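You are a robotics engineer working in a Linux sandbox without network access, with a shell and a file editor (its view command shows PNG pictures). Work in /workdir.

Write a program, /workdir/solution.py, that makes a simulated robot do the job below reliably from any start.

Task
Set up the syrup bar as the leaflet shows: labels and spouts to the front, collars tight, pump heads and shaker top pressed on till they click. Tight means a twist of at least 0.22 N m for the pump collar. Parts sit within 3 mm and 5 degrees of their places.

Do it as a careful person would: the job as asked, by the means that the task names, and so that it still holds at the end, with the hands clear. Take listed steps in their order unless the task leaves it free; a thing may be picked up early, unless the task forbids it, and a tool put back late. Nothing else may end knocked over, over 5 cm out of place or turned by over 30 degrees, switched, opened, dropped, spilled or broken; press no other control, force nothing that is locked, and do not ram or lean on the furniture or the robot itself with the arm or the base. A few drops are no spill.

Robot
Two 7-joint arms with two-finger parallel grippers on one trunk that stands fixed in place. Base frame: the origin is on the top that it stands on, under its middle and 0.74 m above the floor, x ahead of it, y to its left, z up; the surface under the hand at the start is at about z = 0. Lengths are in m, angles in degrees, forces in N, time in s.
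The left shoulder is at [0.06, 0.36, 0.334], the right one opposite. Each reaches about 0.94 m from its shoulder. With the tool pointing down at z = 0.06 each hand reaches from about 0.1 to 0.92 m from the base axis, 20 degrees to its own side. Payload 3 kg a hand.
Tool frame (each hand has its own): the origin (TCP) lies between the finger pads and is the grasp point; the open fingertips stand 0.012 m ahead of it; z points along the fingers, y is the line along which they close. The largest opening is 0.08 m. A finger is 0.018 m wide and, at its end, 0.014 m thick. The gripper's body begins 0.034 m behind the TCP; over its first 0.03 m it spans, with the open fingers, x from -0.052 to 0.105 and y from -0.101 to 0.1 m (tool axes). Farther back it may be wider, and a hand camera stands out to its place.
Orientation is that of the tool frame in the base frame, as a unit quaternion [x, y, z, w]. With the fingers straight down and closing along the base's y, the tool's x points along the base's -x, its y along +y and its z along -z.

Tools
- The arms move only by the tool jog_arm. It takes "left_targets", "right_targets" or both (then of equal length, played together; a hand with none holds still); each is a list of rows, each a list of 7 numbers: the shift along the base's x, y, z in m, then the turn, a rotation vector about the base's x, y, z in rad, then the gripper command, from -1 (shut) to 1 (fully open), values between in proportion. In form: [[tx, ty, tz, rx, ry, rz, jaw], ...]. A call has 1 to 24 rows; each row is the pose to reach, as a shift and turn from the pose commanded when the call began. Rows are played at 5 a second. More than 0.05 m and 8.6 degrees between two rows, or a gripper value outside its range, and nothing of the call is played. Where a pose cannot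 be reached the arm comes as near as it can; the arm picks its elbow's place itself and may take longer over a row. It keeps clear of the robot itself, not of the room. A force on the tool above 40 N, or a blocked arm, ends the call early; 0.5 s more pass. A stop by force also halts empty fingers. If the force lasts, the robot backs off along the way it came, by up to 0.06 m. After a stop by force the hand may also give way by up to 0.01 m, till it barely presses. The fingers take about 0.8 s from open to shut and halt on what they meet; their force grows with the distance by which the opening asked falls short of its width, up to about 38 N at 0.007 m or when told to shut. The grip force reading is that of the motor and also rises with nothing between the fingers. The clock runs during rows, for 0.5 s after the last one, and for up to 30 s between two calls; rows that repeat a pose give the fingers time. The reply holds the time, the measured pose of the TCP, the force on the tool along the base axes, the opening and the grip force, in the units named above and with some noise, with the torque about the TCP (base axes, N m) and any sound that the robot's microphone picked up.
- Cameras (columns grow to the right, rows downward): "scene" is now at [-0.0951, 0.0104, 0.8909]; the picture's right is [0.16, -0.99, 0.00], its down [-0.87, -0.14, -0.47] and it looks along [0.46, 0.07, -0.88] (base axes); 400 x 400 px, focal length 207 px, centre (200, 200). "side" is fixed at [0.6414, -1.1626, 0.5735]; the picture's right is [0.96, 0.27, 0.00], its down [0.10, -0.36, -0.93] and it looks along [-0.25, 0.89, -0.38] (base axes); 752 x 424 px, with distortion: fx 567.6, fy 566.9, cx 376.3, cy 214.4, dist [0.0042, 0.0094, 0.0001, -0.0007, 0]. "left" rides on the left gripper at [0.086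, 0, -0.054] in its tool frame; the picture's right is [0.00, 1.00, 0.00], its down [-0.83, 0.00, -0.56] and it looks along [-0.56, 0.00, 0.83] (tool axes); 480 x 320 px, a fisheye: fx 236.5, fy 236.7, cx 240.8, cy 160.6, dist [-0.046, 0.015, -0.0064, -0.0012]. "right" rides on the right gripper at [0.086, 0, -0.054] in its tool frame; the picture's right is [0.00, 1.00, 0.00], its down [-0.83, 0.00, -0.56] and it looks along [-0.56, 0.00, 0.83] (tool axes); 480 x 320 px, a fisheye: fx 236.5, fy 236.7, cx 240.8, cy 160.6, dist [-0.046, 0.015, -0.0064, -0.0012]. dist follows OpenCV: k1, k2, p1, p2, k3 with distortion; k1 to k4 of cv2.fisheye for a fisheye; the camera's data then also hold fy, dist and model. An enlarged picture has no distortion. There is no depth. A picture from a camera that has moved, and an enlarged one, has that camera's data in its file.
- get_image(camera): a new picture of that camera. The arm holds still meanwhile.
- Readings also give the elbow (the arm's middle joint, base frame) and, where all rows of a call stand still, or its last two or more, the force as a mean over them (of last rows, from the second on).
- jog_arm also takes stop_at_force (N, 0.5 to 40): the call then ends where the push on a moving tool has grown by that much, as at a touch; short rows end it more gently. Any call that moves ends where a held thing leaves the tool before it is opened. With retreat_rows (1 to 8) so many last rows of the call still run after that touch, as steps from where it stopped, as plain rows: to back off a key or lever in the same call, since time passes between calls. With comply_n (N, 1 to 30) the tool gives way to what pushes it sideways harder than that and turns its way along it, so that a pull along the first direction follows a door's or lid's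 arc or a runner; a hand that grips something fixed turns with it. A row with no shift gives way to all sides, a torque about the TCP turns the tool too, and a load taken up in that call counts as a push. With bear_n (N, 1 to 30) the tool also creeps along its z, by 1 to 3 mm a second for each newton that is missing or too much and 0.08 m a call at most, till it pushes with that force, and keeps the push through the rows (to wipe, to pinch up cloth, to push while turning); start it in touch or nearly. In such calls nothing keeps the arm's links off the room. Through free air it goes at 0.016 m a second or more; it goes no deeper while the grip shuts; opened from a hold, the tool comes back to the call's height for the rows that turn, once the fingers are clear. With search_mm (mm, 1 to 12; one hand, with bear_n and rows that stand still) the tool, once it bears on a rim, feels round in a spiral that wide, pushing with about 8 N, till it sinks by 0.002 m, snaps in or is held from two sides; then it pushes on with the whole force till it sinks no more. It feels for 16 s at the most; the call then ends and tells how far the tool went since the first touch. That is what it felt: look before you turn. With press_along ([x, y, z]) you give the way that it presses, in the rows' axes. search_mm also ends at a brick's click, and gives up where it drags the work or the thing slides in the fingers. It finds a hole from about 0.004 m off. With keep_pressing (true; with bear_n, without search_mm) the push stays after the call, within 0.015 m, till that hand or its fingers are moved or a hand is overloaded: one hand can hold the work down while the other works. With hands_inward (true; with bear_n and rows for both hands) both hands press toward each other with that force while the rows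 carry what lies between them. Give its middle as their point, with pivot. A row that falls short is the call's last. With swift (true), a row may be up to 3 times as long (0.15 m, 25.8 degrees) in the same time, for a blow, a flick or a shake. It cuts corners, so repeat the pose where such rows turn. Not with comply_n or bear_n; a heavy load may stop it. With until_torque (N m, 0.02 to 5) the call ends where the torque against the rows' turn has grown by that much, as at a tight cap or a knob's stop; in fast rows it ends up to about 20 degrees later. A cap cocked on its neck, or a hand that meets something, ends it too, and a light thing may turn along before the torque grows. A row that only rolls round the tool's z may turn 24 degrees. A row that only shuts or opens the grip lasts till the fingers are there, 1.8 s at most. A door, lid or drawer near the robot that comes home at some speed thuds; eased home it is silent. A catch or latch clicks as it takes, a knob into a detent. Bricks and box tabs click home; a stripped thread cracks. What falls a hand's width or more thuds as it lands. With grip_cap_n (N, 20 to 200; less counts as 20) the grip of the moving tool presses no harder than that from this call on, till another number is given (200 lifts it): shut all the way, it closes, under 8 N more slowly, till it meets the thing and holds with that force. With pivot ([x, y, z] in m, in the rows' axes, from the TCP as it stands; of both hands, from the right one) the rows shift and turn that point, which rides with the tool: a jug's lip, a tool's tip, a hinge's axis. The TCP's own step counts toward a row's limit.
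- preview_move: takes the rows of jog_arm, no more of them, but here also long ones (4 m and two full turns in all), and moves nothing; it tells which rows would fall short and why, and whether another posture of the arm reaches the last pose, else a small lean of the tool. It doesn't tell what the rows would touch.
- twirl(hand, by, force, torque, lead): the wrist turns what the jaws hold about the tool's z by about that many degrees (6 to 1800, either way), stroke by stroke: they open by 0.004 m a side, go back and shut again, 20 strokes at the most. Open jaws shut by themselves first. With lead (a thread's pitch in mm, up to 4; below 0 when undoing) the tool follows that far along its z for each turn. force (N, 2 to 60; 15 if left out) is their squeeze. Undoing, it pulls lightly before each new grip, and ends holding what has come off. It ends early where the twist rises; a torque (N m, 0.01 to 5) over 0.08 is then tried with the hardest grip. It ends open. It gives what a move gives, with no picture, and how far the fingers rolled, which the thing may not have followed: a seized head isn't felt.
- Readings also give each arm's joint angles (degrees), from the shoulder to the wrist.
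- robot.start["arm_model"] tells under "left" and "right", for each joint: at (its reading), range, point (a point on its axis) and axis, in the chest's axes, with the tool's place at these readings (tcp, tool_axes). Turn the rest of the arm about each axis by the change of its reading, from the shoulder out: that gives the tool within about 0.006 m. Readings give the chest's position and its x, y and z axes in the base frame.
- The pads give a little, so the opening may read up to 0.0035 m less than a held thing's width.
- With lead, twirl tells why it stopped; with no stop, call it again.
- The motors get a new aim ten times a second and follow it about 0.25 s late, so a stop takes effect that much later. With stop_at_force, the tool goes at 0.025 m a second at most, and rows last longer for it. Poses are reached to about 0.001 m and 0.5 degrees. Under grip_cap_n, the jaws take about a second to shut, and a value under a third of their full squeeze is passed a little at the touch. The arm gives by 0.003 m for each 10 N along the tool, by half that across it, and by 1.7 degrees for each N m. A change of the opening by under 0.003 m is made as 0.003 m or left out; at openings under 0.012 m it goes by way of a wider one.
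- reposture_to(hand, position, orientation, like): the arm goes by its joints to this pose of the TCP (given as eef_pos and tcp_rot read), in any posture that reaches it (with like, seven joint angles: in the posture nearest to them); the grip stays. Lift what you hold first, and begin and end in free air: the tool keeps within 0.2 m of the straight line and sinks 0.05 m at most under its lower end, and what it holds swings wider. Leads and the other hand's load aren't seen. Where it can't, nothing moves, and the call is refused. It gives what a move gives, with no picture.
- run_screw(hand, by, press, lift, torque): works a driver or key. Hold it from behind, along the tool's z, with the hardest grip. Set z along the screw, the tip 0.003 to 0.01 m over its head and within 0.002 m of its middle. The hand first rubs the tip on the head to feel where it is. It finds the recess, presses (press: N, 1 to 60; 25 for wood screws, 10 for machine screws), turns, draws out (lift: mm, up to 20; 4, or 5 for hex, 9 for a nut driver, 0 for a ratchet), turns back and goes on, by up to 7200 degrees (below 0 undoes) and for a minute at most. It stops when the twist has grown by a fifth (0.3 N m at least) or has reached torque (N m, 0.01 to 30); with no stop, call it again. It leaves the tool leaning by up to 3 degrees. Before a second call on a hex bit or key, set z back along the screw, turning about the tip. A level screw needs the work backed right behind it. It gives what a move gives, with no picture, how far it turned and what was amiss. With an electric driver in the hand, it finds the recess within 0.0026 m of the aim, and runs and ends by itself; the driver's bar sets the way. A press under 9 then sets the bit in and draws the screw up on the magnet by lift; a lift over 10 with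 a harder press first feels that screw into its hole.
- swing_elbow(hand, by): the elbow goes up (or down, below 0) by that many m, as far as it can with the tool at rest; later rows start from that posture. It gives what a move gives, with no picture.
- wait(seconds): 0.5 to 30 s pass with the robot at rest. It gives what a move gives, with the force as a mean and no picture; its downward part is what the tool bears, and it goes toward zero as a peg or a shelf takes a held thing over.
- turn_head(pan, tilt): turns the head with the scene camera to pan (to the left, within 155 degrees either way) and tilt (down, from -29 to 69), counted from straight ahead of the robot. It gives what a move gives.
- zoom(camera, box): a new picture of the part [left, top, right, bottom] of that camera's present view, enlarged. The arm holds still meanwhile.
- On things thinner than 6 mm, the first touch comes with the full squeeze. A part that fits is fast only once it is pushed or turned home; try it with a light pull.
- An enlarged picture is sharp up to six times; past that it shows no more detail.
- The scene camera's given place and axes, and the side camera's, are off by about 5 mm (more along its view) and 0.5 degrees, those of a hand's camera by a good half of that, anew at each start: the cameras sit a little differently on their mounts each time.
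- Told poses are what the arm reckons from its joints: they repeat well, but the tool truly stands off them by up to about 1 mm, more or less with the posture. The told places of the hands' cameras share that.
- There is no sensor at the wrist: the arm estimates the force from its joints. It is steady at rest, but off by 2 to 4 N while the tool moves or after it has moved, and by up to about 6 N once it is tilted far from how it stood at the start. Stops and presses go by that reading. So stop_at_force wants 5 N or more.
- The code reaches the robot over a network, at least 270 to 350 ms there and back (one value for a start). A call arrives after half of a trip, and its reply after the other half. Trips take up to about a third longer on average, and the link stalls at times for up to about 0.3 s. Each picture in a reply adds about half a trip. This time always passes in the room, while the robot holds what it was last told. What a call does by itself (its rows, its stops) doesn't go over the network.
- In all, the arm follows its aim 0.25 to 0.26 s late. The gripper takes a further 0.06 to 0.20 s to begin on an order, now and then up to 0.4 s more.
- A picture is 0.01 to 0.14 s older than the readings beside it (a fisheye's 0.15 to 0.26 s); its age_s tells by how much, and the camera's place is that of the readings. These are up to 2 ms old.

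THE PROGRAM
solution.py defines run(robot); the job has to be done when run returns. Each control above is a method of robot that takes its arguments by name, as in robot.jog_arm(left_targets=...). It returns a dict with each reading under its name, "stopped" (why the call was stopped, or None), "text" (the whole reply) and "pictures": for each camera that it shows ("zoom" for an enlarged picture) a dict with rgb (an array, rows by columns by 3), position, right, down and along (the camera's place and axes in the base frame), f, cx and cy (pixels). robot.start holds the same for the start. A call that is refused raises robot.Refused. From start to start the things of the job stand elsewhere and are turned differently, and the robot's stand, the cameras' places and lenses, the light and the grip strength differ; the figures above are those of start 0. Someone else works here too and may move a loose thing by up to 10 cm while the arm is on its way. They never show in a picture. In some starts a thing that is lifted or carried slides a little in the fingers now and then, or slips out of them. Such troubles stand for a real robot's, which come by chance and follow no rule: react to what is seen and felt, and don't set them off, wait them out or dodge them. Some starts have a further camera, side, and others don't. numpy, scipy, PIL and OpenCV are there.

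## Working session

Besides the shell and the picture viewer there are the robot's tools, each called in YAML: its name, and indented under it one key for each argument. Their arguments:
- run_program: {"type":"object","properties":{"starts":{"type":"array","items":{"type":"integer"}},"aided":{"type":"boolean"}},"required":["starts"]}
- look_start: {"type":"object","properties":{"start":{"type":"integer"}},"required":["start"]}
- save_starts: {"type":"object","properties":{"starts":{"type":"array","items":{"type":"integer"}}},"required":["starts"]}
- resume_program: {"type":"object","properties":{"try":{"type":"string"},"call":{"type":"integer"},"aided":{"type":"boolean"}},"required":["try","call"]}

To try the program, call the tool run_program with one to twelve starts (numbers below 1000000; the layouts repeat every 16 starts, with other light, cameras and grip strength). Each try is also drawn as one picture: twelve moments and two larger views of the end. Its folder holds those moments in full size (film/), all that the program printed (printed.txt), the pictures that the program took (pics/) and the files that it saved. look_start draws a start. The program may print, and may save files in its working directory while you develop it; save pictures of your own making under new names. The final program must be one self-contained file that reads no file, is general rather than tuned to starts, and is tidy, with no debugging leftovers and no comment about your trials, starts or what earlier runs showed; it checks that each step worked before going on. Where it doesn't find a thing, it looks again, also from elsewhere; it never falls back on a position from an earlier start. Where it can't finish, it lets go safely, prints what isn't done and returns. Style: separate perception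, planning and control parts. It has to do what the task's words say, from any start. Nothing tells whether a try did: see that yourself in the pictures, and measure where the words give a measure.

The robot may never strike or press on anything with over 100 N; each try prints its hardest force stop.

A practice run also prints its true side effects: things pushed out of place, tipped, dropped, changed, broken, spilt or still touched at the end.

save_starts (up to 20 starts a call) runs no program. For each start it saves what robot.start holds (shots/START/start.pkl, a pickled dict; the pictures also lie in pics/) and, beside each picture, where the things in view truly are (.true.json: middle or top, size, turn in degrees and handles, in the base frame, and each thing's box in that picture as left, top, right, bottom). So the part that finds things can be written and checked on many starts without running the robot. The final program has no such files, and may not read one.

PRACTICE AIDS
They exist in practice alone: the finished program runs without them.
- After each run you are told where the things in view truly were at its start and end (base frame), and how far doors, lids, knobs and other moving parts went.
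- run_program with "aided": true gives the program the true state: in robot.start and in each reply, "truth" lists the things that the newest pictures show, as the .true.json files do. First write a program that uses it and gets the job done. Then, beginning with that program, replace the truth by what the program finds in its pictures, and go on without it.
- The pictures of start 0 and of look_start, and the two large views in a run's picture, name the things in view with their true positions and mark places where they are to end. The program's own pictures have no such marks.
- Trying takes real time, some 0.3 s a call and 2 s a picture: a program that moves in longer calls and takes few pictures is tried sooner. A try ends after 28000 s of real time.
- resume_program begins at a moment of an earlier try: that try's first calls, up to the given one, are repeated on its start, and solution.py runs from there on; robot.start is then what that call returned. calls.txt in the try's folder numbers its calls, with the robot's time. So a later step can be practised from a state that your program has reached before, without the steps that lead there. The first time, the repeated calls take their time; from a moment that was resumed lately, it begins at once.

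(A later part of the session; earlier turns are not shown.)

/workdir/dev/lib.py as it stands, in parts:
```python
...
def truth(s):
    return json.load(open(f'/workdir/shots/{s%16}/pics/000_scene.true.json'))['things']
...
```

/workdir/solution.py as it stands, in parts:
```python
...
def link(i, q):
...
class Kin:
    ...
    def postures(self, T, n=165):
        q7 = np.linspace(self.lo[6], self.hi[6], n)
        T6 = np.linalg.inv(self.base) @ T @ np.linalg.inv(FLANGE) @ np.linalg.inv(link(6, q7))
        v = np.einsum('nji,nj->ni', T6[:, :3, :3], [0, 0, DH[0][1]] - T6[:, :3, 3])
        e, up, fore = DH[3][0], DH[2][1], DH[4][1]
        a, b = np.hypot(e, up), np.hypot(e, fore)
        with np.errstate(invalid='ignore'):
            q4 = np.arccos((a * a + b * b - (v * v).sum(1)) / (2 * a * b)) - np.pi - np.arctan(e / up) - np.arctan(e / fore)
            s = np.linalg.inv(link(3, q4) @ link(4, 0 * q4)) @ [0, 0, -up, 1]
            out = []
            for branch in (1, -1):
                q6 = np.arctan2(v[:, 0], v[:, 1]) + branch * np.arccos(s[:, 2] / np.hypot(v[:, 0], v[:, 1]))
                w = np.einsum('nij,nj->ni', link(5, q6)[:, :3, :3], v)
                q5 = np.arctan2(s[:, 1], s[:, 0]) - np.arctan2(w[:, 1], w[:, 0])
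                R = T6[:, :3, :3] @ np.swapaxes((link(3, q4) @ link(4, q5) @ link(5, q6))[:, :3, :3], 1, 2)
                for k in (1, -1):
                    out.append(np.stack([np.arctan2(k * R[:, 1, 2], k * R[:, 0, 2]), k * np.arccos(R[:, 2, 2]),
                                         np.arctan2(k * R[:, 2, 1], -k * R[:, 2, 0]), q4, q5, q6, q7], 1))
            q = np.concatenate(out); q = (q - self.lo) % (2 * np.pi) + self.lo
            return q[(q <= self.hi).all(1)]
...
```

```bash
cd /workdir
cat > dev/p0_head.py <<'EOF'
"""Sets up the syrup bar as its leaflet shows.

The file has four parts: the shapes of the things, perception (finding things and measuring their
poses in pictures), planning (arm postures and collision-free ways) and control (moves, skills and
the order of the job). Lengths are in metres and angles in radians unless a name says otherwise.
"""
from dataclasses import dataclass, field, replace

import cv2
import numpy as np
from scipy import ndimage
from scipy.spatial.transform import Rotation

HANDS = ("left", "right")
UP = np.array([0.0, 0.0, 1.0])
DEG = np.pi / 180


def pose(position=(0, 0, 0), rotation=None):
    T = np.eye(4)
    T[:3, 3] = position
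    if rotation is not None:
        T[:3, :3] = rotation
    return T


def turn(axis, angle):
    return Rotation.from_euler(axis, angle).as_matrix()


def upright(x, y, z=0.0, yaw=0.0):
    return pose((x, y, z), turn("z", yaw))


def shifted(T, shift):
    return pose(T[:3, 3] + shift, T[:3, :3])


def raised(T, height):
    return shifted(T, height * UP)


def inverse(T):
    return pose(-T[:3, :3].T @ T[:3, 3], T[:3, :3].T)


def apply(T, points):
    return np.asarray(points) @ T[:3, :3].T + T[:3, 3]


def yaw_of(T):
    return np.arctan2(T[1, 0] - T[0, 1], T[0, 0] + T[1, 1])


def lean_of(T):
    return np.arccos(np.clip(T[2, 2], -1, 1))


def wrap(angle, period=2 * np.pi):
    return (angle + period / 2) % period - period / 2


def unit(v):
    return v / (np.linalg.norm(v, axis=-1, keepdims=True) + 1e-12)


def rotation_between(A, B):
    """The rotation vector, in base axes, that takes pose A's axes to pose B's."""
    return Rotation.from_matrix(B[:3, :3] @ A[:3, :3].T).as_rotvec()


def tool_pose(position, heading, tilt=0.0):
    """Fingers down, the hand camera looking toward `heading`; `tilt` leans the fingers that way too."""
    return pose(position, turn("z", heading) @ turn("y", np.pi - tilt))


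@dataclass
class Solid:
    """A box, or with `radius` a box rounded in plan (an upright cylinder if it has no width)."""
    frame: np.ndarray
    half: tuple
    radius: float = 0.0

    def moved(self, T):
        return Solid(T @ self.frame, self.half, self.radius)


def box(x, y, z):
    bounds = np.array([x, y, z], float)
    return Solid(pose(bounds.mean(1)), tuple(np.diff(bounds)[:, 0] / 2))


def cylinder(radius, z, x=0.0, y=0.0):
    return Solid(pose((x, y, np.mean(z))), (0.0, 0.0, (z[1] - z[0]) / 2), radius)


def distances(solids, points):
    """Signed distances from points (..., 3) to each solid: (..., len(solids))."""
    frames = np.array([s.frame for s in solids], np.float32)
    axes = frames[:, :3, :3].transpose(1, 2, 0).reshape(3, -1)
    origins = np.einsum("sij,si->js", frames[:, :3, :3], frames[:, :3, 3])
    flat = np.asarray(points, np.float32).reshape(-1, 3)
    d = np.abs((flat @ axes).reshape(len(flat), 3, -1) - origins) - np.array([s.half for s in solids], np.float32).T
    plan = (np.hypot(np.maximum(d[:, 0], 0), np.maximum(d[:, 1], 0)) + np.minimum(np.maximum(d[:, 0], d[:, 1]), 0)
            - np.array([s.radius for s in solids], np.float32))
    out = np.hypot(np.maximum(plan, 0), np.maximum(d[:, 2], 0)) + np.minimum(np.maximum(plan, d[:, 2]), 0)
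    return out.reshape(np.shape(points)[:-1] + (len(solids),))
EOF
cat > dev/p3_plan.py <<'EOF'


# ======================================================================================================
# Planning: kinematics, clearance, postures and ways
# ======================================================================================================

# Modified Denavit-Hartenberg rows (a, d, cos alpha, sin alpha) of the arm, and the tool on its last link.
LINKS = [(0, 0.333, 1, 0), (0, 0, 0, -1), (0, 0.316, 0, 1), (0.0825, 0, 0, 1), (-0.0825, 0.384, 0, -1),
         (0, 0, 0, 1), (0.088, 0, 0, 1)]
TOOL_ON_WRIST = pose((0, 0, 0.207), turn("z", np.pi))
EASY_POSTURE = np.array([0, 0, 0, -120, 0, 120, 0]) * DEG

# Balls (link, x, y, z, radius) that cover the arm; link 8 is the tool.
ARM_BALLS = np.array([
    (0, 0, 0, 0.05, 0.085), (0, -0.08, 0, 0.04, 0.08),
    (1, 0, -0.065, 0, 0.064), (1, 0, -0.03, -0.05, 0.062), (1, 0, 0, -0.12, 0.06), (1, 0, 0, -0.19, 0.06),
    (2, 0, 0, 0.065, 0.064), (2, 0, -0.05, 0.03, 0.062), (2, 0, -0.12, 0, 0.06), (2, 0, -0.18, 0, 0.06),
    (3, 0, 0, -0.09, 0.06), (3, 0.035, 0.02, -0.045, 0.058), (3, 0.0825, 0.055, 0, 0.057),
    (4, 0, 0, 0.055, 0.057), (4, -0.045, 0.04, 0.025, 0.058), (4, -0.0825, 0.09, 0, 0.06),
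    (5, 0, 0, -0.23, 0.06), (5, 0, 0.03, -0.18, 0.055), (5, 0, 0.07, -0.13, 0.04), (5, 0, 0.085, -0.07, 0.042),
    (5, 0, 0.075, 0, 0.056),
    (6, 0, 0, -0.005, 0.056), (6, 0.088, 0.035, 0, 0.05), (6, 0.088, -0.015, 0, 0.05),
    (7, 0, 0, 0.07, 0.048), (8, -0.055, 0, -0.122, 0.034)])
HAND_BALLS = np.array(
    [(8, 0, y, z, 0.025) for y in np.linspace(-0.079, 0.079, 7) for z in (-0.057, -0.078)]
    + [(8, -0.036, y, z, 0.017) for y in (-0.02, 0, 0.02) for z in (-0.056, -0.08)]
    + [(8, 0.088, 0, -0.056, 0.021), (8, 0.06, 0, -0.075, 0.014), (8, 0.035, 0, -0.09, 0.016)])
FINGER_BALLS = np.array([(8, 0, 0.007, 0.003, 0.01), (8, 0, 0.01, -0.011, 0.011), (8, 0, 0.013, -0.026, 0.013)])
ARM_MARGIN, HAND_MARGIN, ROBOT_MARGIN, JOINT_MARGIN = 0.008, 0.002, 0.012, 4 * DEG

HEAD_POST = [cylinder(0.058, (0, 0.09)), box((-0.115, 0.075), (-0.03, 0.03), (0.085, 0.12)),
             Solid(pose((-0.095, 0, 0.39), turn("y", -17.5 * DEG)), (0, 0, 0.3), 0.028),
             Solid(pose((-0.15, 0, 0.8), turn("y", 10 * DEG)), (0, 0, 0.18), 0.07)]


def link_pose(i, angle):
    a, d, ca, sa = LINKS[i]
    c, s = np.cos(angle), np.sin(angle)
    T = np.zeros(np.shape(angle) + (4, 4))
    T[..., 0, 0], T[..., 0, 1], T[..., 0, 3] = c, -s, a
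    T[..., 1, 0], T[..., 1, 1], T[..., 1, 2], T[..., 1, 3] = s * ca, c * ca, -sa, -d * sa
    T[..., 2, 0], T[..., 2, 1], T[..., 2, 2], T[..., 2, 3] = s * sa, c * sa, ca, d * ca
    T[..., 3, 3] = 1
    return T


class Arm:
    """Kinematics of one arm. Postures are rows of seven angles in the convention of LINKS."""

    def __init__(self, hand, model):
        side = -1 if hand == "left" else 1
        self.hand = hand
        self.sign = np.array([side, 1, side, -1, side, -1, side])
        self.zero = np.array([0, 0, 0, 0, 0, np.pi, 0])
        self.base = pose((*model["point"][0][:2], 0.001))
        self.low, self.high = np.sort(self.from_readings(np.array(model["range"]).T), axis=0)

    def from_readings(self, readings):
        return np.radians(readings) * self.sign + self.zero

    def to_readings(self, q):
        return np.degrees((q - self.zero) * self.sign)

    def frames(self, q):
        chain = [np.broadcast_to(self.base, q.shape[:-1] + (4, 4))]
        for i in range(7):
            chain.append(chain[-1] @ link_pose(i, q[..., i]))
        return np.stack(chain + [chain[-1] @ TOOL_ON_WRIST], -3)

    def tool(self, q):
        return self.frames(q)[..., 8, :, :]

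    @staticmethod
    def jacobian(frames):
        axes = frames[..., 1:8, :3, 2]
        levers = frames[..., 8:, :3, 3] - frames[..., 1:8, :3, 3]
        return np.swapaxes(np.concatenate([np.cross(axes, levers), axes], -1), -1, -2)

    def joint_room(self, q):
        return np.minimum(q - self.low, self.high - q).min(-1)

    def postures(self, T, spacing=14 * DEG):
        """Postures that put the tool at T, in closed form for a sweep of the last joint."""
        q7 = np.linspace(self.low[6], self.high[6], 329)
        wrist = inverse(self.base) @ T @ inverse(TOOL_ON_WRIST) @ np.linalg.inv(link_pose(6, q7))
        shoulder = np.einsum("nji,nj->ni", wrist[:, :3, :3], [0, 0, LINKS[0][1]] - wrist[:, :3, 3])
        offset, upper, fore = LINKS[3][0], LINKS[2][1], LINKS[4][1]
        a, b = np.hypot(offset, upper), np.hypot(offset, fore)
        bend = (a * a + b * b - (shoulder ** 2).sum(1)) / (2 * a * b)
        q4 = np.arccos(np.clip(bend, -1, 1)) - np.pi - np.arctan(offset / upper) - np.arctan(offset / fore)
        seen = np.linalg.inv(link_pose(3, q4) @ link_pose(4, 0 * q4)) @ [0, 0, -upper, 1]
        slant = seen[:, 2] / np.hypot(shoulder[:, 0], shoulder[:, 1])
        found = []
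        for branch in (1, -1):
            q6 = np.arctan2(shoulder[:, 0], shoulder[:, 1]) + branch * np.arccos(np.clip(slant, -1, 1))
            w = np.einsum("nij,nj->ni", link_pose(5, q6)[:, :3, :3], shoulder)
            q5 = np.arctan2(seen[:, 1], seen[:, 0]) - np.arctan2(w[:, 1], w[:, 0])
            R = wrist[:, :3, :3] @ np.swapaxes((link_pose(3, q4) @ link_pose(4, q5) @ link_pose(5, q6))[:, :3, :3], 1, 2)
            for k in (1, -1):
                q = np.stack([np.arctan2(k * R[:, 1, 2], k * R[:, 0, 2]), k * np.arccos(np.clip(R[:, 2, 2], -1, 1)),
                              np.arctan2(k * R[:, 2, 1], -k * R[:, 2, 0]), q4, q5, q6, q7], 1)
                found.append(q[(np.abs(bend) < 1) & (np.abs(slant) < 1)])
        q = (np.concatenate(found) - self.low) % (2 * np.pi) + self.low
        q = q[self.joint_room(q) > JOINT_MARGIN]
        travelled = np.cumsum(np.linalg.norm(np.diff(q, axis=0, prepend=q[:1]), axis=1))
        return q[np.unique(travelled // spacing, return_index=True)[1]]

    def step_to(self, q, T):
        """One least-motion step of postures q toward the tool pose T, and how far off they were."""
        frames = self.frames(q)
        tool = frames[..., 8, :, :]
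        error = np.concatenate([T[..., :3, 3] - tool[..., :3, 3],
                                np.cross(tool[..., :3, :3], T[..., :3, :3], axis=-2).sum(-1) / 2], -1)
        J = self.jacobian(frames)
        Jt = np.swapaxes(J, -1, -2)
        step = (Jt @ np.linalg.solve(J @ Jt + 1e-5 * np.eye(6), error[..., None]))[..., 0]
        return q + step, np.linalg.norm(error * [1, 1, 1, 0.2, 0.2, 0.2], axis=-1)

    def follow(self, q, poses):
        """The postures (steps, n, 7) that straight moves through `poses` lead to, and which ones keep up."""
        trail, keeps_up = [q], np.ones(len(q), bool)
        for A, B in zip(poses, poses[1:]):
            shift, spin = B[:3, 3] - A[:3, 3], rotation_between(A, B)
            count = int(max(np.linalg.norm(shift) / 0.03, np.linalg.norm(spin) / (10 * DEG))) + 1
            for t in np.arange(1, count + 1) / count:
                T = pose(A[:3, 3] + t * shift, Rotation.from_rotvec(t * spin).as_matrix() @ A[:3, :3])
                q, error = self.step_to(self.step_to(q, T)[0], T)
                keeps_up &= (error < 0.005) & (np.abs(q - trail[-1]).max(-1) < 25 * DEG)
                trail.append(q)
        return np.array(trail), keeps_up

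    def balls(self, q, table):
        frames = self.frames(q)[..., table[:, 0].astype(int), :3, :]
        return (frames[..., :3] @ table[:, 1:4, None])[..., 0] + frames[..., 3]


class Space:
    """What one arm, with its opening and load, has to keep clear of."""

    def __init__(self, arm, solids, other_arm, other_q, opening=0.08, load=()):
        fingers = FINGER_BALLS + [0, 0, opening / 2, 0, 0]
        self.arm, self.solids = arm, list(solids)
        self.table = np.vstack([ARM_BALLS, HAND_BALLS, fingers, fingers * [1, 1, -1, 1, 1], np.reshape(load, (-1, 5))])
        self.radii = self.table[:, 4]
        self.margins = np.zeros(len(self.table))
        self.margins[:len(ARM_BALLS) + len(HAND_BALLS)] = HAND_MARGIN
        self.margins[:len(ARM_BALLS)] = ARM_MARGIN
        self.moving = self.table[:, 0] >= 2
        other = np.vstack([ARM_BALLS, HAND_BALLS[::3], [(8, 0, y, -0.012, 0.03) for y in (-0.04, 0.04)]])
        self.other_centres, self.other_radii = other_arm.balls(other_q, other), other[:, 4]

    def clearances(self, q):
        """The least room, beyond the margins, of the arm's links and of the hand with its load."""
        centres = self.arm.balls(q, self.table).astype(np.float32)
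        links = self.table[:, 0]
        room = distances(self.solids, centres).min(-1) - self.margins
        robot = np.minimum(distances(HEAD_POST, centres).min(-1), self._gaps(centres, self.other_centres, self.other_radii))
        for near, far in ((links <= 1, links >= 5), (links == 2, links >= 6), (links == 3, links >= 8)):
            robot[..., far] = np.minimum(robot[..., far], self._gaps(centres[..., far, :], centres[..., near, :], self.radii[near]))
        room = np.minimum(room, robot - ROBOT_MARGIN) - self.radii
        return room[..., self.moving & (links < 7)].min(-1), room[..., links >= 7].min(-1)

    @staticmethod
    def _gaps(points, centres, radii):
        squares = ((points ** 2).sum(-1)[..., None] + (centres ** 2).sum(-1)[..., None, :]
                   - 2 * points @ np.swapaxes(centres, -1, -2))
        return (np.sqrt(np.maximum(squares, 0)) - radii).min(-1)

    def rate(self, q, poses):
        """A cost for each start posture of going straight through `poses`; infinite where it can't."""
        trail, keeps_up = self.arm.follow(q, poses)
        joints = self.arm.joint_room(trail).min(0)
        cost = np.full(len(q), np.inf)
        ok = np.flatnonzero(keeps_up & (joints > JOINT_MARGIN))
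        if len(ok):
            trail = trail[:, ok]
            links, hand = (room.min(0) for room in self.clearances(trail))
            agility = np.linalg.svd(self.arm.jacobian(self.arm.frames(trail[[0, -1]])), compute_uv=False)[..., -1].min(0)
            value = (3 * np.clip(1 - links / 0.06, 0, 1) ** 2 + 2 * np.clip(1 - hand / 0.02, 0, 1) ** 2
                     + 3 * np.clip(1 - joints[ok] / (25 * DEG), 0, 1) ** 2 + 3 * np.clip(1 - agility / 0.1, 0, 1) ** 2
                     + 0.25 * (((trail[0] - EASY_POSTURE) * [0.6, 0.6, 1, 0.3, 1, 0.5, 0.5]) ** 2).sum(-1))
            cost[ok] = np.where((links > 0) & (hand > 0) & (agility > 0.025), value, np.inf)
        return cost

    def best_postures(self, poses, near=None):
        """(cost, start posture) for going straight through `poses`, the best first."""
        q = self.arm.postures(poses[0])
        if len(q):
            q = q[np.minimum(*self.clearances(q)) > 0]
        if not len(q):
            return []
        cost = self.rate(q, poses)
        if near is not None:
            cost = cost + 0.15 * np.abs(q - near).max(-1)
        return [(cost[i], q[i]) for i in np.argsort(cost) if np.isfinite(cost[i])]

    def leg_is_free(self, start, goal, max_lean):
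        """Whether a straight move of the joints is clear and keeps the tool near its line and its lean."""
        t = np.linspace(0, 1, int(np.abs(goal - start).max() / (2.5 * DEG)) + 3)[:, None]
        q = start + t * (goal - start)
        tools = self.arm.tool(q)
        points = tools[:, :3, 3]
        line = unit(points[-1] - points[0])
        along = np.clip((points - points[0]) @ line, 0, np.linalg.norm(points[-1] - points[0]))
        gravity = tools[:, 2, :3]
        if (np.linalg.norm(points - points[0] - along[:, None] * line, axis=1).max() > 0.15
                or points[:, 2].min() < min(points[0, 2], points[-1, 2]) - 0.035
                or (gravity @ gravity[0]).min() < np.cos(max_lean)):
            return False
        ramp = np.minimum(t, 1 - t)[:, 0] * np.abs(goal - start).max() / (20 * DEG)
        for room in self.clearances(q):
            at_ends = np.where(t[:, 0] < 0.5, room[0], room[-1])
            if (room < np.minimum(0.015, at_ends - 0.002 + 0.012 * ramp)).any():
                return False
        return True

    def _middle(self, start, goal, rise, keep_lean):
        """A posture half way, with the tool at the ends' height plus `rise`."""
        q = (start + goal) / 2
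        A, B = self.arm.tool(np.array([start, goal]))
        for _ in range(8):
            T = self.arm.tool(q)
            if keep_lean:
                T[:3, :3] = Rotation.from_rotvec(np.cross(T[:3, :3] @ A[2, :3], UP)).as_matrix() @ T[:3, :3]
            T[2, 3] += np.clip((A[2, 3] + B[2, 3]) / 2 + rise - T[2, 3], -0.05, 0.05)
            q = self.arm.step_to(q, T)[0]
        return q

    def _split(self, start, goal, max_lean, depth):
        if self.leg_is_free(start, goal, max_lean):
            return [goal]
        for rise in (0.0, 0.06, 0.14) if depth else ():
            middle = self._middle(start, goal, rise, max_lean < np.pi / 2)
            if self.arm.joint_room(middle) > JOINT_MARGIN and min(self.clearances(middle)) > 0.015:
                first = self._split(start, middle, max_lean, depth - 1)
                second = first and self._split(middle, goal, max_lean, depth - 1)
                if second:
                    return first + second
        return None

    def way(self, start, goal, max_lean=np.pi):
        """Postures to pass through from start to goal by straight moves of the joints, or None."""
        direct = self._split(start, goal, max_lean, 2)
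        if direct:
            return direct
        A, B = self.arm.tool(np.array([start, goal]))
        lean = turn("z", -np.arctan2(A[0, 1], -A[1, 1]) + np.pi) @ A[:3, :3] if max_lean < np.pi / 2 else turn("y", np.pi)
        stops = [self.arm.postures(pose((x, y, z), turn("z", heading) @ lean), 40 * DEG)
                 for x, y in self.arm.base[:2, 3] * [[1, 0.9], [1, 0.4], [1, -0.1]] + [[0.4, 0], [0.34, 0], [0.24, 0]]
                 for z in (0.38, 0.52) for heading in np.arange(0, 360, 60) * DEG]
        stops = np.concatenate(stops)
        stops = stops[np.minimum(*self.clearances(stops)) > 0.03]
        detour = np.linalg.norm(stops - start, axis=1) + np.linalg.norm(stops - goal, axis=1)
        for stop in stops[np.argsort(detour)[:15]]:
            first = self._split(start, stop, max_lean, 2)
            second = first and self._split(stop, goal, max_lean, 2)
            if second:
                return first + second
        return None
EOF
cat > dev/t_reach.py <<'EOF'
import sys,time; sys.path.insert(0,'dev')
from lib import *
exec(open('dev/p0_head.py').read()+open('dev/p3_plan.py').read())
np.set_printoptions(precision=0,suppress=True,linewidth=200)
d=pickle.load(open('shots/0/start.pkl','rb'))
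arms={h:Arm(h,d['arm_model'][h]) for h in HANDS}
park={'left':np.array([-20,-15,0,-60,0,60,0])*DEG,'right':np.array([0,-15,0,-60,0,60,0])*DEG}
WALL={1:.495,2:.81,3:.505,5:.605,6:.62,7:.815,12:.52,0:.69}
H={'flask':(0.025,0.135,0.125),'collar':(0.0185,0.017,0.013),'head':(0.03,0.021,0.014),'shaker':(0.022,0.068,0.05),'pump':(0.014,0.162,0.14)}
for s in range(16):
    T=truth(s); st=[t for t in T if t['name']=='syrup stand'][0]['centre']
    wall=WALL.get(s,st[1]+0.655)
    room=[box((-1,2),(-2,2),(-1,0)),box((-1,2),(wall,3),(-1,3)),box((.79,2),(-2,2),(-1,3))]
    things=[(t,H[t['name'].split()[-1]]) for t in T if t['name'].split()[-1] in H]
    for t,(r,h,g) in things:
        c=t['centre']
        if min(np.hypot(c[0]-.06,abs(c[1])-.36),9)>0.36 and c[0]>0.2: continue
        sol=room+[cylinder(a[0],(0,a[1]),*u['centre'][:2]) for u,a in things if u is not t]
        out=''; t0=time.time()
        for tilt in (0,15,30):
            n=0
            for hand in HANDS:
                o=HANDS[hand=='left']
                sp=Space(arms[hand],sol,arms[o],park[o],0.06)
                res=[]
                for yaw in range(0,360,30):
                    G=tool_pose((c[0],c[1],g+0.002),yaw*DEG,tilt*DEG)
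                    b=sp.best_postures([raised(G,0.09),G])
                    if b: res.append((b[0][0],yaw,b[0][1]))
                if res: b=min(res,key=lambda r:r[0]); out+=f' | {hand[0]} t{tilt} n{len(res)} c{b[0]:.1f}'; n+=1
            if n: break
        if tilt>0 or min(float(x.split('c')[-1]) for x in out.split('|')[1:])>2.5: print(s,t['name'][:12],c[:2],out,round(time.time()-t0,1))
EOF
time python3 dev/t_reach.py
```

```text
0 raspberry sy [0.313, 0.541]  | l t0 n12 c2.8 0.2
0 mint syrup f [0.101, 0.201]  | r t30 n4 c0.5 0.4
0 pump head [0.384, -0.378]  | l t15 n3 c2.0 | r t15 n5 c4.2 0.5
0 pump collar [0.179, -0.299]  | l t15 n1 c2.1 | r t15 n1 c9.0 0.3
1 cake batter  [0.112, 0.227]  | r t30 n3 c1.3 0.4
1 pump collar [0.19, -0.337]  0.4
1 pump head [0.335, -0.4]  | r t0 n12 c5.4 0.1
1 pump collar [0.241, -0.42]  | l t0 n6 c3.5 0.2
1 pump head [0.365, -0.509]  | r t0 n8 c3.1 0.2
1 pump collar [0.169, -0.524]  | r t15 n3 c5.0 0.2
3 pump head [0.403, -0.448]  | r t15 n3 c3.7 0.3
3 pump collar [0.188, -0.458]  | r t15 n2 c5.7 0.2
3 pump head [0.333, -0.483]  | r t0 n10 c4.7 0.3
3 pump collar [0.208, -0.534]  | r t15 n5 c4.3 0.2
4 sprinkle sha [0.327, 0.408]  | l t15 n6 c2.9 | r t15 n1 c0.7 0.3
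4 pump collar [0.185, -0.288]  | l t15 n3 c2.0 | r t15 n2 c7.2 0.3
4 pump head [0.355, -0.383]  | l t0 n5 c6.4 | r t0 n5 c4.7 0.3
4 pump collar [0.206, -0.429]  | r t15 n1 c6.3 0.2
5 sprinkle sha [0.23, 0.412]  | r t15 n2 c2.2 0.2
5 pump collar [0.168, -0.248]  | l t15 n4 c2.0 | r t15 n2 c6.2 0.3
5 pump head [0.349, -0.401]  | r t0 n6 c4.6 0.2
5 pump collar [0.232, -0.449]  | l t15 n1 c4.0 | r t15 n2 c5.5 0.3
6 pump collar [0.136, -0.214]  | l t15 n3 c2.2 0.3
6 pump head [0.328, -0.381]  | l t0 n4 c3.2 | r t0 n4 c6.3 0.2
6 pump collar [0.227, -0.413]  | l t0 n6 c3.5 0.3
7 raspberry sy [0.332, 0.419]  | l t15 n6 c1.9 | r t15 n4 c0.4 0.4
8 cake batter  [0.176, 0.468]  0.2
8 pump collar [0.151, -0.005]  | l t15 n3 c2.2 | r t15 n3 c2.4 0.8
8 pump head [0.345, -0.194]  | l t15 n3 c1.8 | r t15 n3 c4.7 0.5
8 pump collar [0.137, -0.208]  | l t15 n4 c2.0 | r t15 n1 c7.0 0.3
9 cake batter  [0.187, 0.348]  | r t15 n1 c3.8 0.2
9 pump collar [0.145, -0.218]  | l t15 n3 c2.1 0.3
9 pump collar [0.192, -0.291]  | l t15 n3 c1.9 | r t15 n2 c6.7 0.3
9 pump head [0.336, -0.402]  | r t0 n8 c5.2 0.1
9 pump collar [0.234, -0.404]  | l t0 n6 c2.7 0.3
10 chocolate sy [0.079, 0.177]  | r t0 n1 c6.5 0.1
10 raspberry sy [0.231, 0.532]  | l t15 n2 c4.3 0.1
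10 pump collar [0.121, -0.248]  0.4
11 raspberry sy [0.044, 0.152]  | r t0 n2 c2.9 0.1
11 pump collar [0.217, -0.365]  | l t0 n2 c2.6 0.2
11 pump head [0.381, -0.379]  | r t0 n5 c4.1 0.3
11 pump head [0.329, -0.512]  | r t0 n12 c4.4 0.3
11 pump collar [0.226, -0.482]  | r t15 n4 c4.8 0.2
12 pump head [0.413, -0.393]  | r t0 n8 c2.8 0.3
12 pump head [0.313, -0.476]  | r t0 n12 c5.5 0.2
12 pump collar [0.185, -0.504]  | r t15 n1 c5.3 0.2
13 chocolate sy [0.052, 0.162]  | r t0 n1 c3.7 0.1
13 pump head [0.346, -0.401]  | r t0 n4 c5.2 0.2
13 pump collar [0.162, -0.431]  0.2
13 pump head [0.334, -0.495]  | r t0 n6 c4.7 0.2
13 pump collar [0.232, -0.477]  | r t15 n4 c4.9 0.2
14 pump collar [0.272, -0.408]  | l t15 n4 c1.9 | r t15 n1 c9.5 0.5
14 pump head [0.204, -0.398]  | l t15 n2 c1.9 | r t15 n2 c6.7 0.2
14 pump collar [0.234, -0.495]  | r t15 n4 c5.2 0.2
15 pump collar [0.185, -0.278]  | l t15 n3 c1.9 | r t15 n2 c6.8 0.3
real	0m40.490s
user	1m4.798s
sys	0m0.957s
```

```bash
cd /workdir; export OMP_NUM_THREADS=1 OPENBLAS_NUM_THREADS=1; cat > dev/t_dbg.py <<'EOF'
import sys,time; sys.path.insert(0,'dev')
from lib import *
exec(open('dev/p0_head.py').read()+open('dev/p3_plan.py').read())
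np.set_printoptions(precision=3,suppress=True,linewidth=200)
d=pickle.load(open('shots/0/start.pkl','rb'))
arms={h:Arm(h,d['arm_model'][h]) for h in HANDS}
park={'left':np.array([-20,-15,0,-60,0,60,0])*DEG,'right':np.array([0,-15,0,-60,0,60,0])*DEG}
room=[box((-1,2),(-2,2),(-1,0))]
def why(sp,q):
    c=sp.arm.balls(q,sp.table); L=sp.table[:,0]; r=sp.radii; o={}
    m=L>=2
    def f(name,v,idx): i=np.argmin(v); o[name]=(round(float(v[i]),3),int(np.flatnonzero(idx)[i]))
    f('room',(distances(sp.solids,c).min(-1)-r)[m],m); f('post',(distances(HEAD_POST,c).min(-1)-r)[m],m); f('other',(sp._gaps(c,sp.other_centres,sp.other_radii)-r)[m],m)
    for k,(near,far) in enumerate(((L<=1,L>=5),(L==2,L>=6),(L==3,L>=8))): f('self%d'%k,sp._gaps(c[far],c[near],r[near])-r[far],far)
    return o
for h,rd in (('left',[-44.4,-89.7,64.1,173.7,64.6,92.2,-63.7]),('right',[-29.8,-80.3,70.8,155.8,68.4,89.2,-22.5])):
    o=HANDS[h=='left']; sp=Space(arms[h],room,arms[o],park[o]); print(why(sp,arms[h].from_readings(rd)))
for h,p in(('right',(0.384,-0.378,0.016)),('left',(0.384,-0.378,0.016))):
    o=HANDS[h=='left']; sp=Space(arms[h],room,arms[o],park[o])
    G=tool_pose(p,0,0); Q=arms[h].postures(raised(G,.09)); print(len(Q))
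    cost=sp.rate(Q,[raised(G,.09),G]); tr,ok=arms[h].follow(Q,[raised(G,.09),G])
    for i in np.argsort(np.abs(Q[:,[2,4]]).sum(1))[:5]: print(np.degrees(tr[-1,i]).round(),cost[i],ok[i],why(sp,tr[-1,i]))
EOF
python3 dev/t_dbg.py
```

```text
{'room': (0.204, 52), 'post': (-0.013, 13), 'other': (0.262, 14), 'self0': (-0.015, 19), 'self1': (0.135, 21), 'self2': (0.283, 46)}
{'room': (0.215, 49), 'post': (-0.003, 15), 'other': (0.243, 18), 'self0': (0.199, 46), 'self1': (0.127, 46), 'self2': (0.302, 46)}
61
[  -3.   17.    0. -165.    1.  183.   -4.] 3.5421619031156366 True {'room': (0.003, 52), 'post': (0.232, 6), 'other': (0.467, 6), 'self0': (0.121, 21), 'self1': (0.148, 21), 'self2': (0.42, 48)}
[  -4.   18.   -2. -165.  -12.  183.    6.] 3.542294056260173 True {'room': (0.003, 49), 'post': (0.233, 6), 'other': (0.467, 6), 'self0': (0.118, 20), 'self1': (0.151, 21), 'self2': (0.42, 48)}
[  -1.   18.    3. -165.   21.  183.  -19.] 3.5385920706471357 True {'room': (0.003, 49), 'post': (0.231, 6), 'other': (0.466, 6), 'self0': (0.127, 21), 'self1': (0.15, 21), 'self2': (0.419, 48)}
[  -8.   18.   -3. -164.  -31.  182.   20.] 3.699443030006921 True {'room': (0.003, 52), 'post': (0.235, 6), 'other': (0.467, 6), 'self0': (0.101, 20), 'self1': (0.158, 21), 'self2': (0.419, 48)}
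[   3.   18.    3. -163.   39.  181.  -32.] inf False {'room': (0.003, 49), 'post': (0.229, 6), 'other': (0.46, 12), 'self0': (0.132, 46), 'self1': (0.161, 21), 'self2': (0.418, 48)}
17
[-66.  90.   1. -16.  -1. 106. -66.] inf False {'room': (0.005, 49), 'post': (0.088, 13), 'other': (0.127, 46), 'self0': (0.366, 16), 'self1': (0.423, 21), 'self2': (0.355, 39)}
[-67.  87.   4. -21.  -5. 108. -66.] inf False {'room': (0.004, 49), 'post': (0.1, 13), 'other': (0.128, 46), 'self0': (0.371, 16), 'self1': (0.427, 21), 'self2': (0.36, 39)}
[-65.  73.  -2. -47.   2. 120. -67.] inf False {'room': (0.005, 49), 'post': (0.134, 13), 'other': (0.124, 46), 'self0': (0.38, 16), 'self1': (0.436, 21), 'self2': (0.381, 39)}
[-71.  76.  12. -42. -13. 117. -63.] inf False {'room': (0.004, 52), 'post': (0.111, 13), 'other': (0.123, 46), 'self0': (0.384, 16), 'self1': (0.436, 21), 'self2': (0.38, 39)}
[-61.  77. -13. -41.  14. 117. -70.] inf False {'room': (0.004, 52), 'post': (0.142, 13), 'other': (0.128, 46), 'self0': (0.378, 16), 'self1': (0.436, 21), 'self2': (0.373, 39)}
```

```bash
cd /workdir; export OMP_NUM_THREADS=1 OPENBLAS_NUM_THREADS=1; sed -i 's/(8, -0.055, 0, -0.122, 0.034)/(8, 0, -0.058, -0.122, 0.032)/; s/= 0.008, 0.002, 0.012, 4 \* DEG/= 0.008, 0.002, 0.006, 4 * DEG/' dev/p3_plan.py
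python3 - <<'EOF'
s=open('dev/t_reach.py').read()
a=s.index("        out=''"); 
s=s[:a]+'''        out=''; t0=time.time(); best={}
        for tilt in (0,-15,15,-30,30,-45,-60):
            for hand in HANDS:
                o=HANDS[hand=='left']; res=[]
                for q1 in (-30,15):
                    pk=np.array([q1*(1 if o=='left' else -1),-10,0,-50,0,60,0])*DEG
                    sp=Space(arms[hand],sol,arms[o],pk,0.06)
                    for yaw in range(0,360,20):
                        G=tool_pose((c[0],c[1],max(g,0.0135+0.009*np.sin(abs(tilt)*DEG))+0.001),yaw*DEG,tilt*DEG)
                        b=sp.best_postures([raised(G,0.07),G])
                        if b: res.append((b[0][0],yaw,b[0][1]))
                if res: b=min(res,key=lambda r:r[0]); best[hand[0],tilt]=(round(b[0],1),len(res))
            if best and min(best.values())[0]<3: break
        if tilt!=0: print(s,t['name'][:12],c[:2],' '.join(f'{k[0]}{k[1]}:{v[0]}/{v[1]}' for k,v in best.items()))
'''
open('dev/t_reach.py','w').write(s)
EOF
time python3 dev/t_reach.py
```

```text
0 mint syrup f [0.101, 0.201] r0:3.2/6 r-15:1.0/6
0 pump head [0.384, -0.378] r0:3.9/14 l-15:2.3/4 r-15:3.8/10
0 pump collar [0.179, -0.299] l15:1.6/8 r15:5.7/8
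1 cake batter  [0.112, 0.227] r15:0.5/5
1 pump collar [0.19, -0.337] l15:1.8/8 r15:5.9/8
1 pump head [0.335, -0.4] r0:4.9/36 l-15:2.2/16 r-15:3.0/36
1 pump collar [0.241, -0.42] l0:3.8/26 l-15:2.5/11 r-15:4.5/14
1 pump head [0.365, -0.509] r0:3.2/26 r-15:3.0/24 r15:3.3/20 r-30:2.1/18
1 pump collar [0.169, -0.524] r-15:4.6/16 r15:4.1/16 r-30:3.3/14 r30:5.0/8 r-45:1.5/16
3 pump head [0.403, -0.448] r0:3.8/6 r15:3.5/8 r-30:2.8/8
3 pump collar [0.188, -0.458] r-15:5.5/6 r15:4.8/12 r-45:2.5/8
3 pump head [0.333, -0.483] r0:4.6/32 r-15:2.8/32
3 pump collar [0.208, -0.534] r-15:4.5/28 r15:4.0/20 r-30:2.4/26
4 sprinkle sha [0.327, 0.408] l0:4.8/22 l-15:2.3/20 r-15:1.2/10
4 pump collar [0.185, -0.288] l15:1.5/8 r15:5.4/8
4 pump head [0.355, -0.383] l0:5.0/18 r0:4.7/18 l-15:2.0/12 r-15:4.1/22
4 pump collar [0.206, -0.429] l-15:4.7/1 r-15:5.4/6 r15:4.7/12 l-30:2.1/2
5 sprinkle sha [0.23, 0.412] l-15:7.8/2 r-15:2.9/7
5 pump head [0.349, -0.401] r0:4.7/28 l-15:2.2/8 r-15:4.0/26
5 pump collar [0.232, -0.449] l-15:3.0/6 r-15:4.8/18 l15:2.5/7 r15:4.3/20
6 pump collar [0.136, -0.214] l0:3.2/6 l-15:1.6/7 r-15:5.6/6
6 pump head [0.328, -0.381] l0:3.4/14 r0:5.7/10 l-15:1.9/4 r-15:3.9/6
6 pump collar [0.227, -0.413] l0:3.9/18 l-15:2.2/6 r-15:5.0/12
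7 raspberry sy [0.332, 0.419] l-15:1.7/28 r-15:0.9/12
8 cake batter  [0.176, 0.468] r30:6.0/1 l-45:1.9/14 r-45:3.8/1
9 cake batter  [0.187, 0.348] r15:0.9/8
9 pump head [0.336, -0.402] r0:5.1/26 l-15:2.1/10 r-15:4.7/24
9 pump collar [0.234, -0.404] l0:3.0/18 l-15:2.0/10 r-15:4.8/8
10 raspberry sy [0.231, 0.532] l-15:3.1/16 l15:3.5/12 l-30:1.6/10
10 pump collar [0.121, -0.248] l15:1.8/2 r15:6.7/2
11 pump head [0.381, -0.379] r0:4.1/22 l-15:2.1/8 r-15:3.5/14
11 pump head [0.329, -0.512] r0:4.4/36 r-15:2.4/36
11 pump collar [0.226, -0.482] r-15:4.5/16 r15:4.1/18 l-30:3.1/4 r-30:3.5/20 r30:4.8/10 l-45:2.2/2 r-45:1.4/14
12 pump head [0.413, -0.393] r0:3.0/24 l-15:2.8/8 r-15:2.1/26
12 pump head [0.313, -0.476] r0:4.8/36 r-15:3.0/34 r15:3.6/32 r-30:1.5/34
12 pump collar [0.185, -0.504] r-15:4.9/12 r15:4.3/12 r-30:3.5/14 r30:5.0/6 r-45:1.6/16
13 pump head [0.346, -0.401] r0:5.3/18 l-15:2.1/6 r-15:4.1/10
13 pump collar [0.162, -0.431] r-45:5.7/2
13 pump head [0.334, -0.495] r0:4.6/18 r-15:4.0/22 r15:3.7/14 r-30:2.9/14
13 pump collar [0.232, -0.477] r-15:4.5/16 r15:4.1/18 l-30:2.8/4 r-30:3.1/20
14 pump collar [0.272, -0.408] l-15:2.2/11 r-15:6.7/6
14 pump head [0.204, -0.398] l0:3.6/4 r-15:5.6/2 l15:1.8/6 r15:4.9/10
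14 pump collar [0.234, -0.495] r-15:4.4/16 r15:4.1/18 l-30:4.4/2 r-30:2.7/22
real	1m57.574s
user	1m55.748s
sys	0m1.748s
```

```bash
cd /workdir
cat > dev/build.py <<'EOF'
import sys
# usage: build.py final | build.py part1 part2 ... (dev build with logger)
P='/workdir/dev/'
ALL=['p0_head','p1_shapes','p2_see','p3_plan','p4_move','p5_job']
args=sys.argv[1:]
if args==['final']: parts=ALL
elif args and args[0]=='dev': parts=ALL+['devtail']+args[1:]
else: parts=args
open('/workdir/solution.py','w').write(''.join(open(P+p+'.py').read() for p in parts))
EOF
cat > dev/devtail.py <<'EOF'


# ---- development logger ----
import time as _time, pickle as _pickle, traceback as _tb
_LOG = open('log.txt', 'w'); _T0 = _time.time(); _PICS = []
np.set_printoptions(precision=2, suppress=True, linewidth=250)
def log(*a): print(*a, file=_LOG, flush=True)
class _Spy:
    def __init__(s, robot): s.robot = robot; s.start = robot.start; s.Refused = robot.Refused; s.n = 0; s.last = robot.start; s.truth = []
    def __getattr__(s, name):
        def call(**k):
            s.n += 1
            kk = {a: (round(b, 3) if isinstance(b, float) else b) for a, b in k.items() if a not in ('left_targets', 'right_targets', 'position', 'orientation', 'like', 'hand')}
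            try: r = getattr(s.robot, name)(**k)
            except s.robot.Refused as e:
                log(f'#{s.n}', name, kk, 'REFUSED', e); raise
            if 'truth' in r: s.truth = r['truth']
            if name in ('zoom', 'get_image'):
                pic = list(r['pictures'].values())[0]
                _PICS.append(dict(n=s.n, camera=k['camera'], kind=name, position=pic['position'], cx=pic['cx'], truth=r.get('truth'),
                                  **{a: s.last[a] for a in ('left_eef_pos', 'left_tcp_rot', 'right_eef_pos', 'right_tcp_rot', 'left_width', 'right_width')}))
                log(f'#{s.n}', name, kk); return r
            if 'left_eef_pos' in r: s.last = r
            h = 'left' if 'left_targets' in k or k.get('hand') == 'left' else 'right'
            extra = [l for l in r['text'].split('\n') if not l.startswith(('left_', 'right_', 'chest', 'head pan', 'time_s', 'left joints', 'right joints', 'stops so far'))]
            rows = k.get(h + '_targets')
            log(f'#{s.n}', name, kk or '', h[0], (f'd={(np.array(rows[-1][:3]) * 1000).round(1)} j={rows[-1][6]:.2f} n={len(rows)}' if rows else ''), 't', r.get('time_s'), 'p', r.get(h + '_eef_pos'), 'F', r.get(h + '_ft_force'), 'T', r.get(h + '_ft_torque'),
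                'w', r.get(h + '_width'), r.get(h + '_grip_force'), ('q', r.get(h + '_joint angles')) if name == 'reposture_to' else '', ' | '.join(extra))
            return r
        return call
_run = run if 'run' in globals() else None
def run(robot):
    global SPY
    SPY = _Spy(robot)
    try: (globals().get('experiment') or _run)(SPY)
    except Exception:
        log(_tb.format_exc()); print(_tb.format_exc()[-700:])
    finally:
        log('REAL', round(_time.time() - _T0), 'cpu', round(_time.process_time())); _pickle.dump(_PICS, open('pics.pkl', 'wb'))
EOF
cat > dev/x_data.py <<'EOF'

CAM = pose((0.086, 0, -0.054), np.array([[0, -0.8272, -0.5619], [1, 0, 0], [0, -0.5619, 0.8272]]))
def experiment(robot):
    st = {'r': robot.start}
    arms = {h: Arm(h, robot.start['arm_model'][h]) for h in HANDS}
    T = robot.start['truth']; stand = [t for t in T if t['name'] == 'syrup stand'][0]['centre']
    sol = [box((-1, 2), (-2, 2), (-1, 0)), box((-1, 2), (stand[1] + 0.645, 3), (-1, 3)), box((.79, 2), (-2, 2), (-1, 3)),
           Solid(pose((0.64, stand[1], 0.13), turn('y', 30 * DEG)), (0.02, 0.28, 0.17))]
    for t in T: sol.append(Solid(upright(*t['centre'], t['yaw'] * DEG), np.array(t['size']) / 2 + (np.array([.015, .015, 0]) if t['name'] == 'pump' else 0)))
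    q = lambda h: arms[h].from_readings(st['r'][h + '_joint angles'])
    def space(h): o = HANDS[h == 'left']; return Space(arms[h], sol, arms[o], q(o))
    def travel(h, goal):
        way = space(h).way(q(h), goal)
        if not way: log('no way'); return False
        for w in way:
            P = arms[h].tool(w)
            try: st['r'] = robot.reposture_to(hand=h, position=list(P[:3, 3]), orientation=list(Rotation.from_matrix(P[:3, :3]).as_quat()), like=list(arms[h].to_readings(w)))
            except robot.Refused: return False
        return True
    def park(h): travel(h, np.array([-25 if h == 'left' else 0, -10, 0, -50, 0, 60, 0]) * DEG)
    def view(h, P, half, heading, tilt, dist, tag, full=False):
        G = tool_pose((0, 0, 0), heading * DEG, tilt * DEG); C = G @ CAM
        G[:3, 3] = np.array(P) - C[:3, 2] * dist - C[:3, 3]
        b = space(h).best_postures([G], q(h))
        if not b: log('no posture', tag); return
        if not travel(h, b[0][1]): return
        a = int(236.5 * half / dist)
        robot.zoom(camera=h, box=[240 - a, 160 - a, 240 + a, 160 + a]); _PICS[-1]['tag'] = tag
        if full: robot.get_image(camera=h); _PICS[-1]['tag'] = tag + '_full'
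    park('left')
    S = np.array([0.432, 0.036, 0.02])
    for h in ('right', 'left'):
        for heading, dy, tilt in ((0, -0.1, 0), (0, 0.1, 0), (90, -0.1, 0), (-90, 0.1, 0), (160, 0, -20), (0, -0.12, -30), (0, 0.12, -30)):
            view(h, S + [0, dy, 0], 0.12, heading, tilt, 0.25, 'stand')
        if h == 'right':
            for heading, tilt in ((0, 0), (90, -25), (0, 25)): view(h, (0.488, -0.254, 0.135), 0.035, heading, tilt, 0.2, 'pump')
            view(h, (0.487, -0.27, 0.085), 0.09, 0, 25, 0.28, 'pumpall'); view(h, (0.486, -0.33, 0.1), 0.13, 0, 0, 0.26, 'rack')
            for heading, tilt in ((0, -20), (90, 0), (180, 0)): view(h, (0.353, -0.217, 0.01), 0.042, heading, tilt, 0.19, 'head')
            view(h, (0.323, -0.05, 0.01), 0.06, 0, -20, 0.2, 'trough'); view(h, (0.323, -0.05, 0.01), 0.06, 90, 0, 0.2, 'trough')
        else:
            for heading, tilt in ((-90, 0), (180, 0), (-120, -25)): view(h, (0.208, -0.178, 0.01), 0.028, heading, tilt, 0.19, 'collar')
            for heading, tilt in ((-90, 0), (180, 0), (-150, -25)): view(h, (0.135, -0.035, 0.01), 0.055, heading, tilt, 0.2, 'top')
            for heading, tilt in ((180, 0), (-90, 0), (180, 25), (0, -30)): view(h, (0.418, 0.443, 0.04), 0.05, heading, tilt, 0.21, 'shaker')
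            for heading, tilt in ((180, 0), (-115, 0), (-115, 20), (0, -30)): view(h, (0.335, 0.304, 0.09), 0.07, heading, tilt, 0.22, 'flask', True)
            for heading, tilt in ((0, 0), (90, 0)): view(h, (0.605, 0.294, 0.09), 0.07, heading, tilt, 0.22, 'cake')
        park(h)
    robot.turn_head(pan=0, tilt=62)
    robot.get_image(camera='scene')
EOF
python3 dev/build.py p0_head p3_plan devtail x_data
```

```text
(no output)
```

run_program:
  starts: [0]
  aided: true

```text
start 0: the program ran to its end; ended at 155 s after 90 calls; force stops 0; side effects: none; picture: runs/006_start0/film.png
truly, at the start (base frame, m): syrup stand middle [0.432, 0.036, 0.022], turned -90.0 degrees; drip trough middle [0.323, 0.049, 0.01], turned -90.0 degrees; cake batter syrup flask middle [0.605, 0.294, 0.068], turned 87.0 degrees; pump middle [0.488, -0.254, 0.084], turned -92.0 degrees; chocolate syrup flask middle [0.335, 0.304, 0.068], turned 155.0 degrees; pump middle [0.486, -0.306, 0.084], turned -92.0 degrees; raspberry syrup flask middle [0.313, 0.541, 0.068], turned 54.0 degrees; pump middle [0.485, -0.358, 0.084], turned -92.0 degrees; mint syrup flask middle [0.101, 0.201, 0.068], turned -18.0 degrees; pump middle [0.483, -0.41, 0.084], turned -92.0 degrees; sprinkle shaker middle [0.418, 0.443, 0.034], turned -180.0 degrees; pump collar middle [0.208, -0.178, 0.009], turned -122.0 degrees; pump head middle [0.353, -0.217, 0.011], turned -10.0 degrees; pump collar middle [0.258, -0.303, 0.009], turned -68.0 degrees; pump head middle [0.384, -0.378, 0.011], turned 140.0 degrees; pump collar middle [0.179, -0.299, 0.009], turned -75.0 degrees
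truly, at the end (base frame, m): syrup stand middle [0.432, 0.036, 0.022], turned -90.0 degrees; drip trough middle [0.323, 0.049, 0.01], turned -90.0 degrees; cake batter syrup flask middle [0.605, 0.294, 0.068], turned 87.0 degrees; pump middle [0.488, -0.254, 0.084], turned -92.0 degrees; chocolate syrup flask middle [0.335, 0.304, 0.068], turned 155.0 degrees; pump middle [0.486, -0.306, 0.084], turned -92.0 degrees; raspberry syrup flask middle [0.313, 0.541, 0.068], turned 54.0 degrees; pump middle [0.485, -0.358, 0.084], turned -92.0 degrees; mint syrup flask middle [0.101, 0.201, 0.068], turned -18.0 degrees; pump middle [0.483, -0.41, 0.084], turned -92.0 degrees; sprinkle shaker middle [0.418, 0.443, 0.034], turned -180.0 degrees; pump collar middle [0.208, -0.178, 0.009], turned -122.0 degrees; pump head middle [0.353, -0.217, 0.011], turned -10.0 degrees; pump collar middle [0.258, -0.303, 0.009], turned -68.0 degrees; pump head middle [0.384, -0.378, 0.011], turned 140.0 degrees; pump collar middle [0.179, -0.299, 0.009], turned -75.0 degrees
```

```bash
cd /workdir; R=$(ls -d runs/* | tail -1); grep -vE "^#" $R/log.txt; grep -E "REFUSED|stopp" $R/log.txt | cut -c1-300; ls $R/pics | wc -l; cat $R/pics/$(ls $R/pics | grep zoom.json | head -1)
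```

```text
no posture head
no posture collar
no posture top
no posture top
no posture cake
REAL 64 cpu 2
88
{"position": [0.2903, -0.0636, 0.2269], "right": [-0.0012, 1.0, -0.0], "down": [0.8273, 0.001, 0.5618], "along": [0.5618, 0.0007, -0.8273], "f": 411.6, "cx": 241.8, "cy": 241.5, "age_s": 0.201}
```

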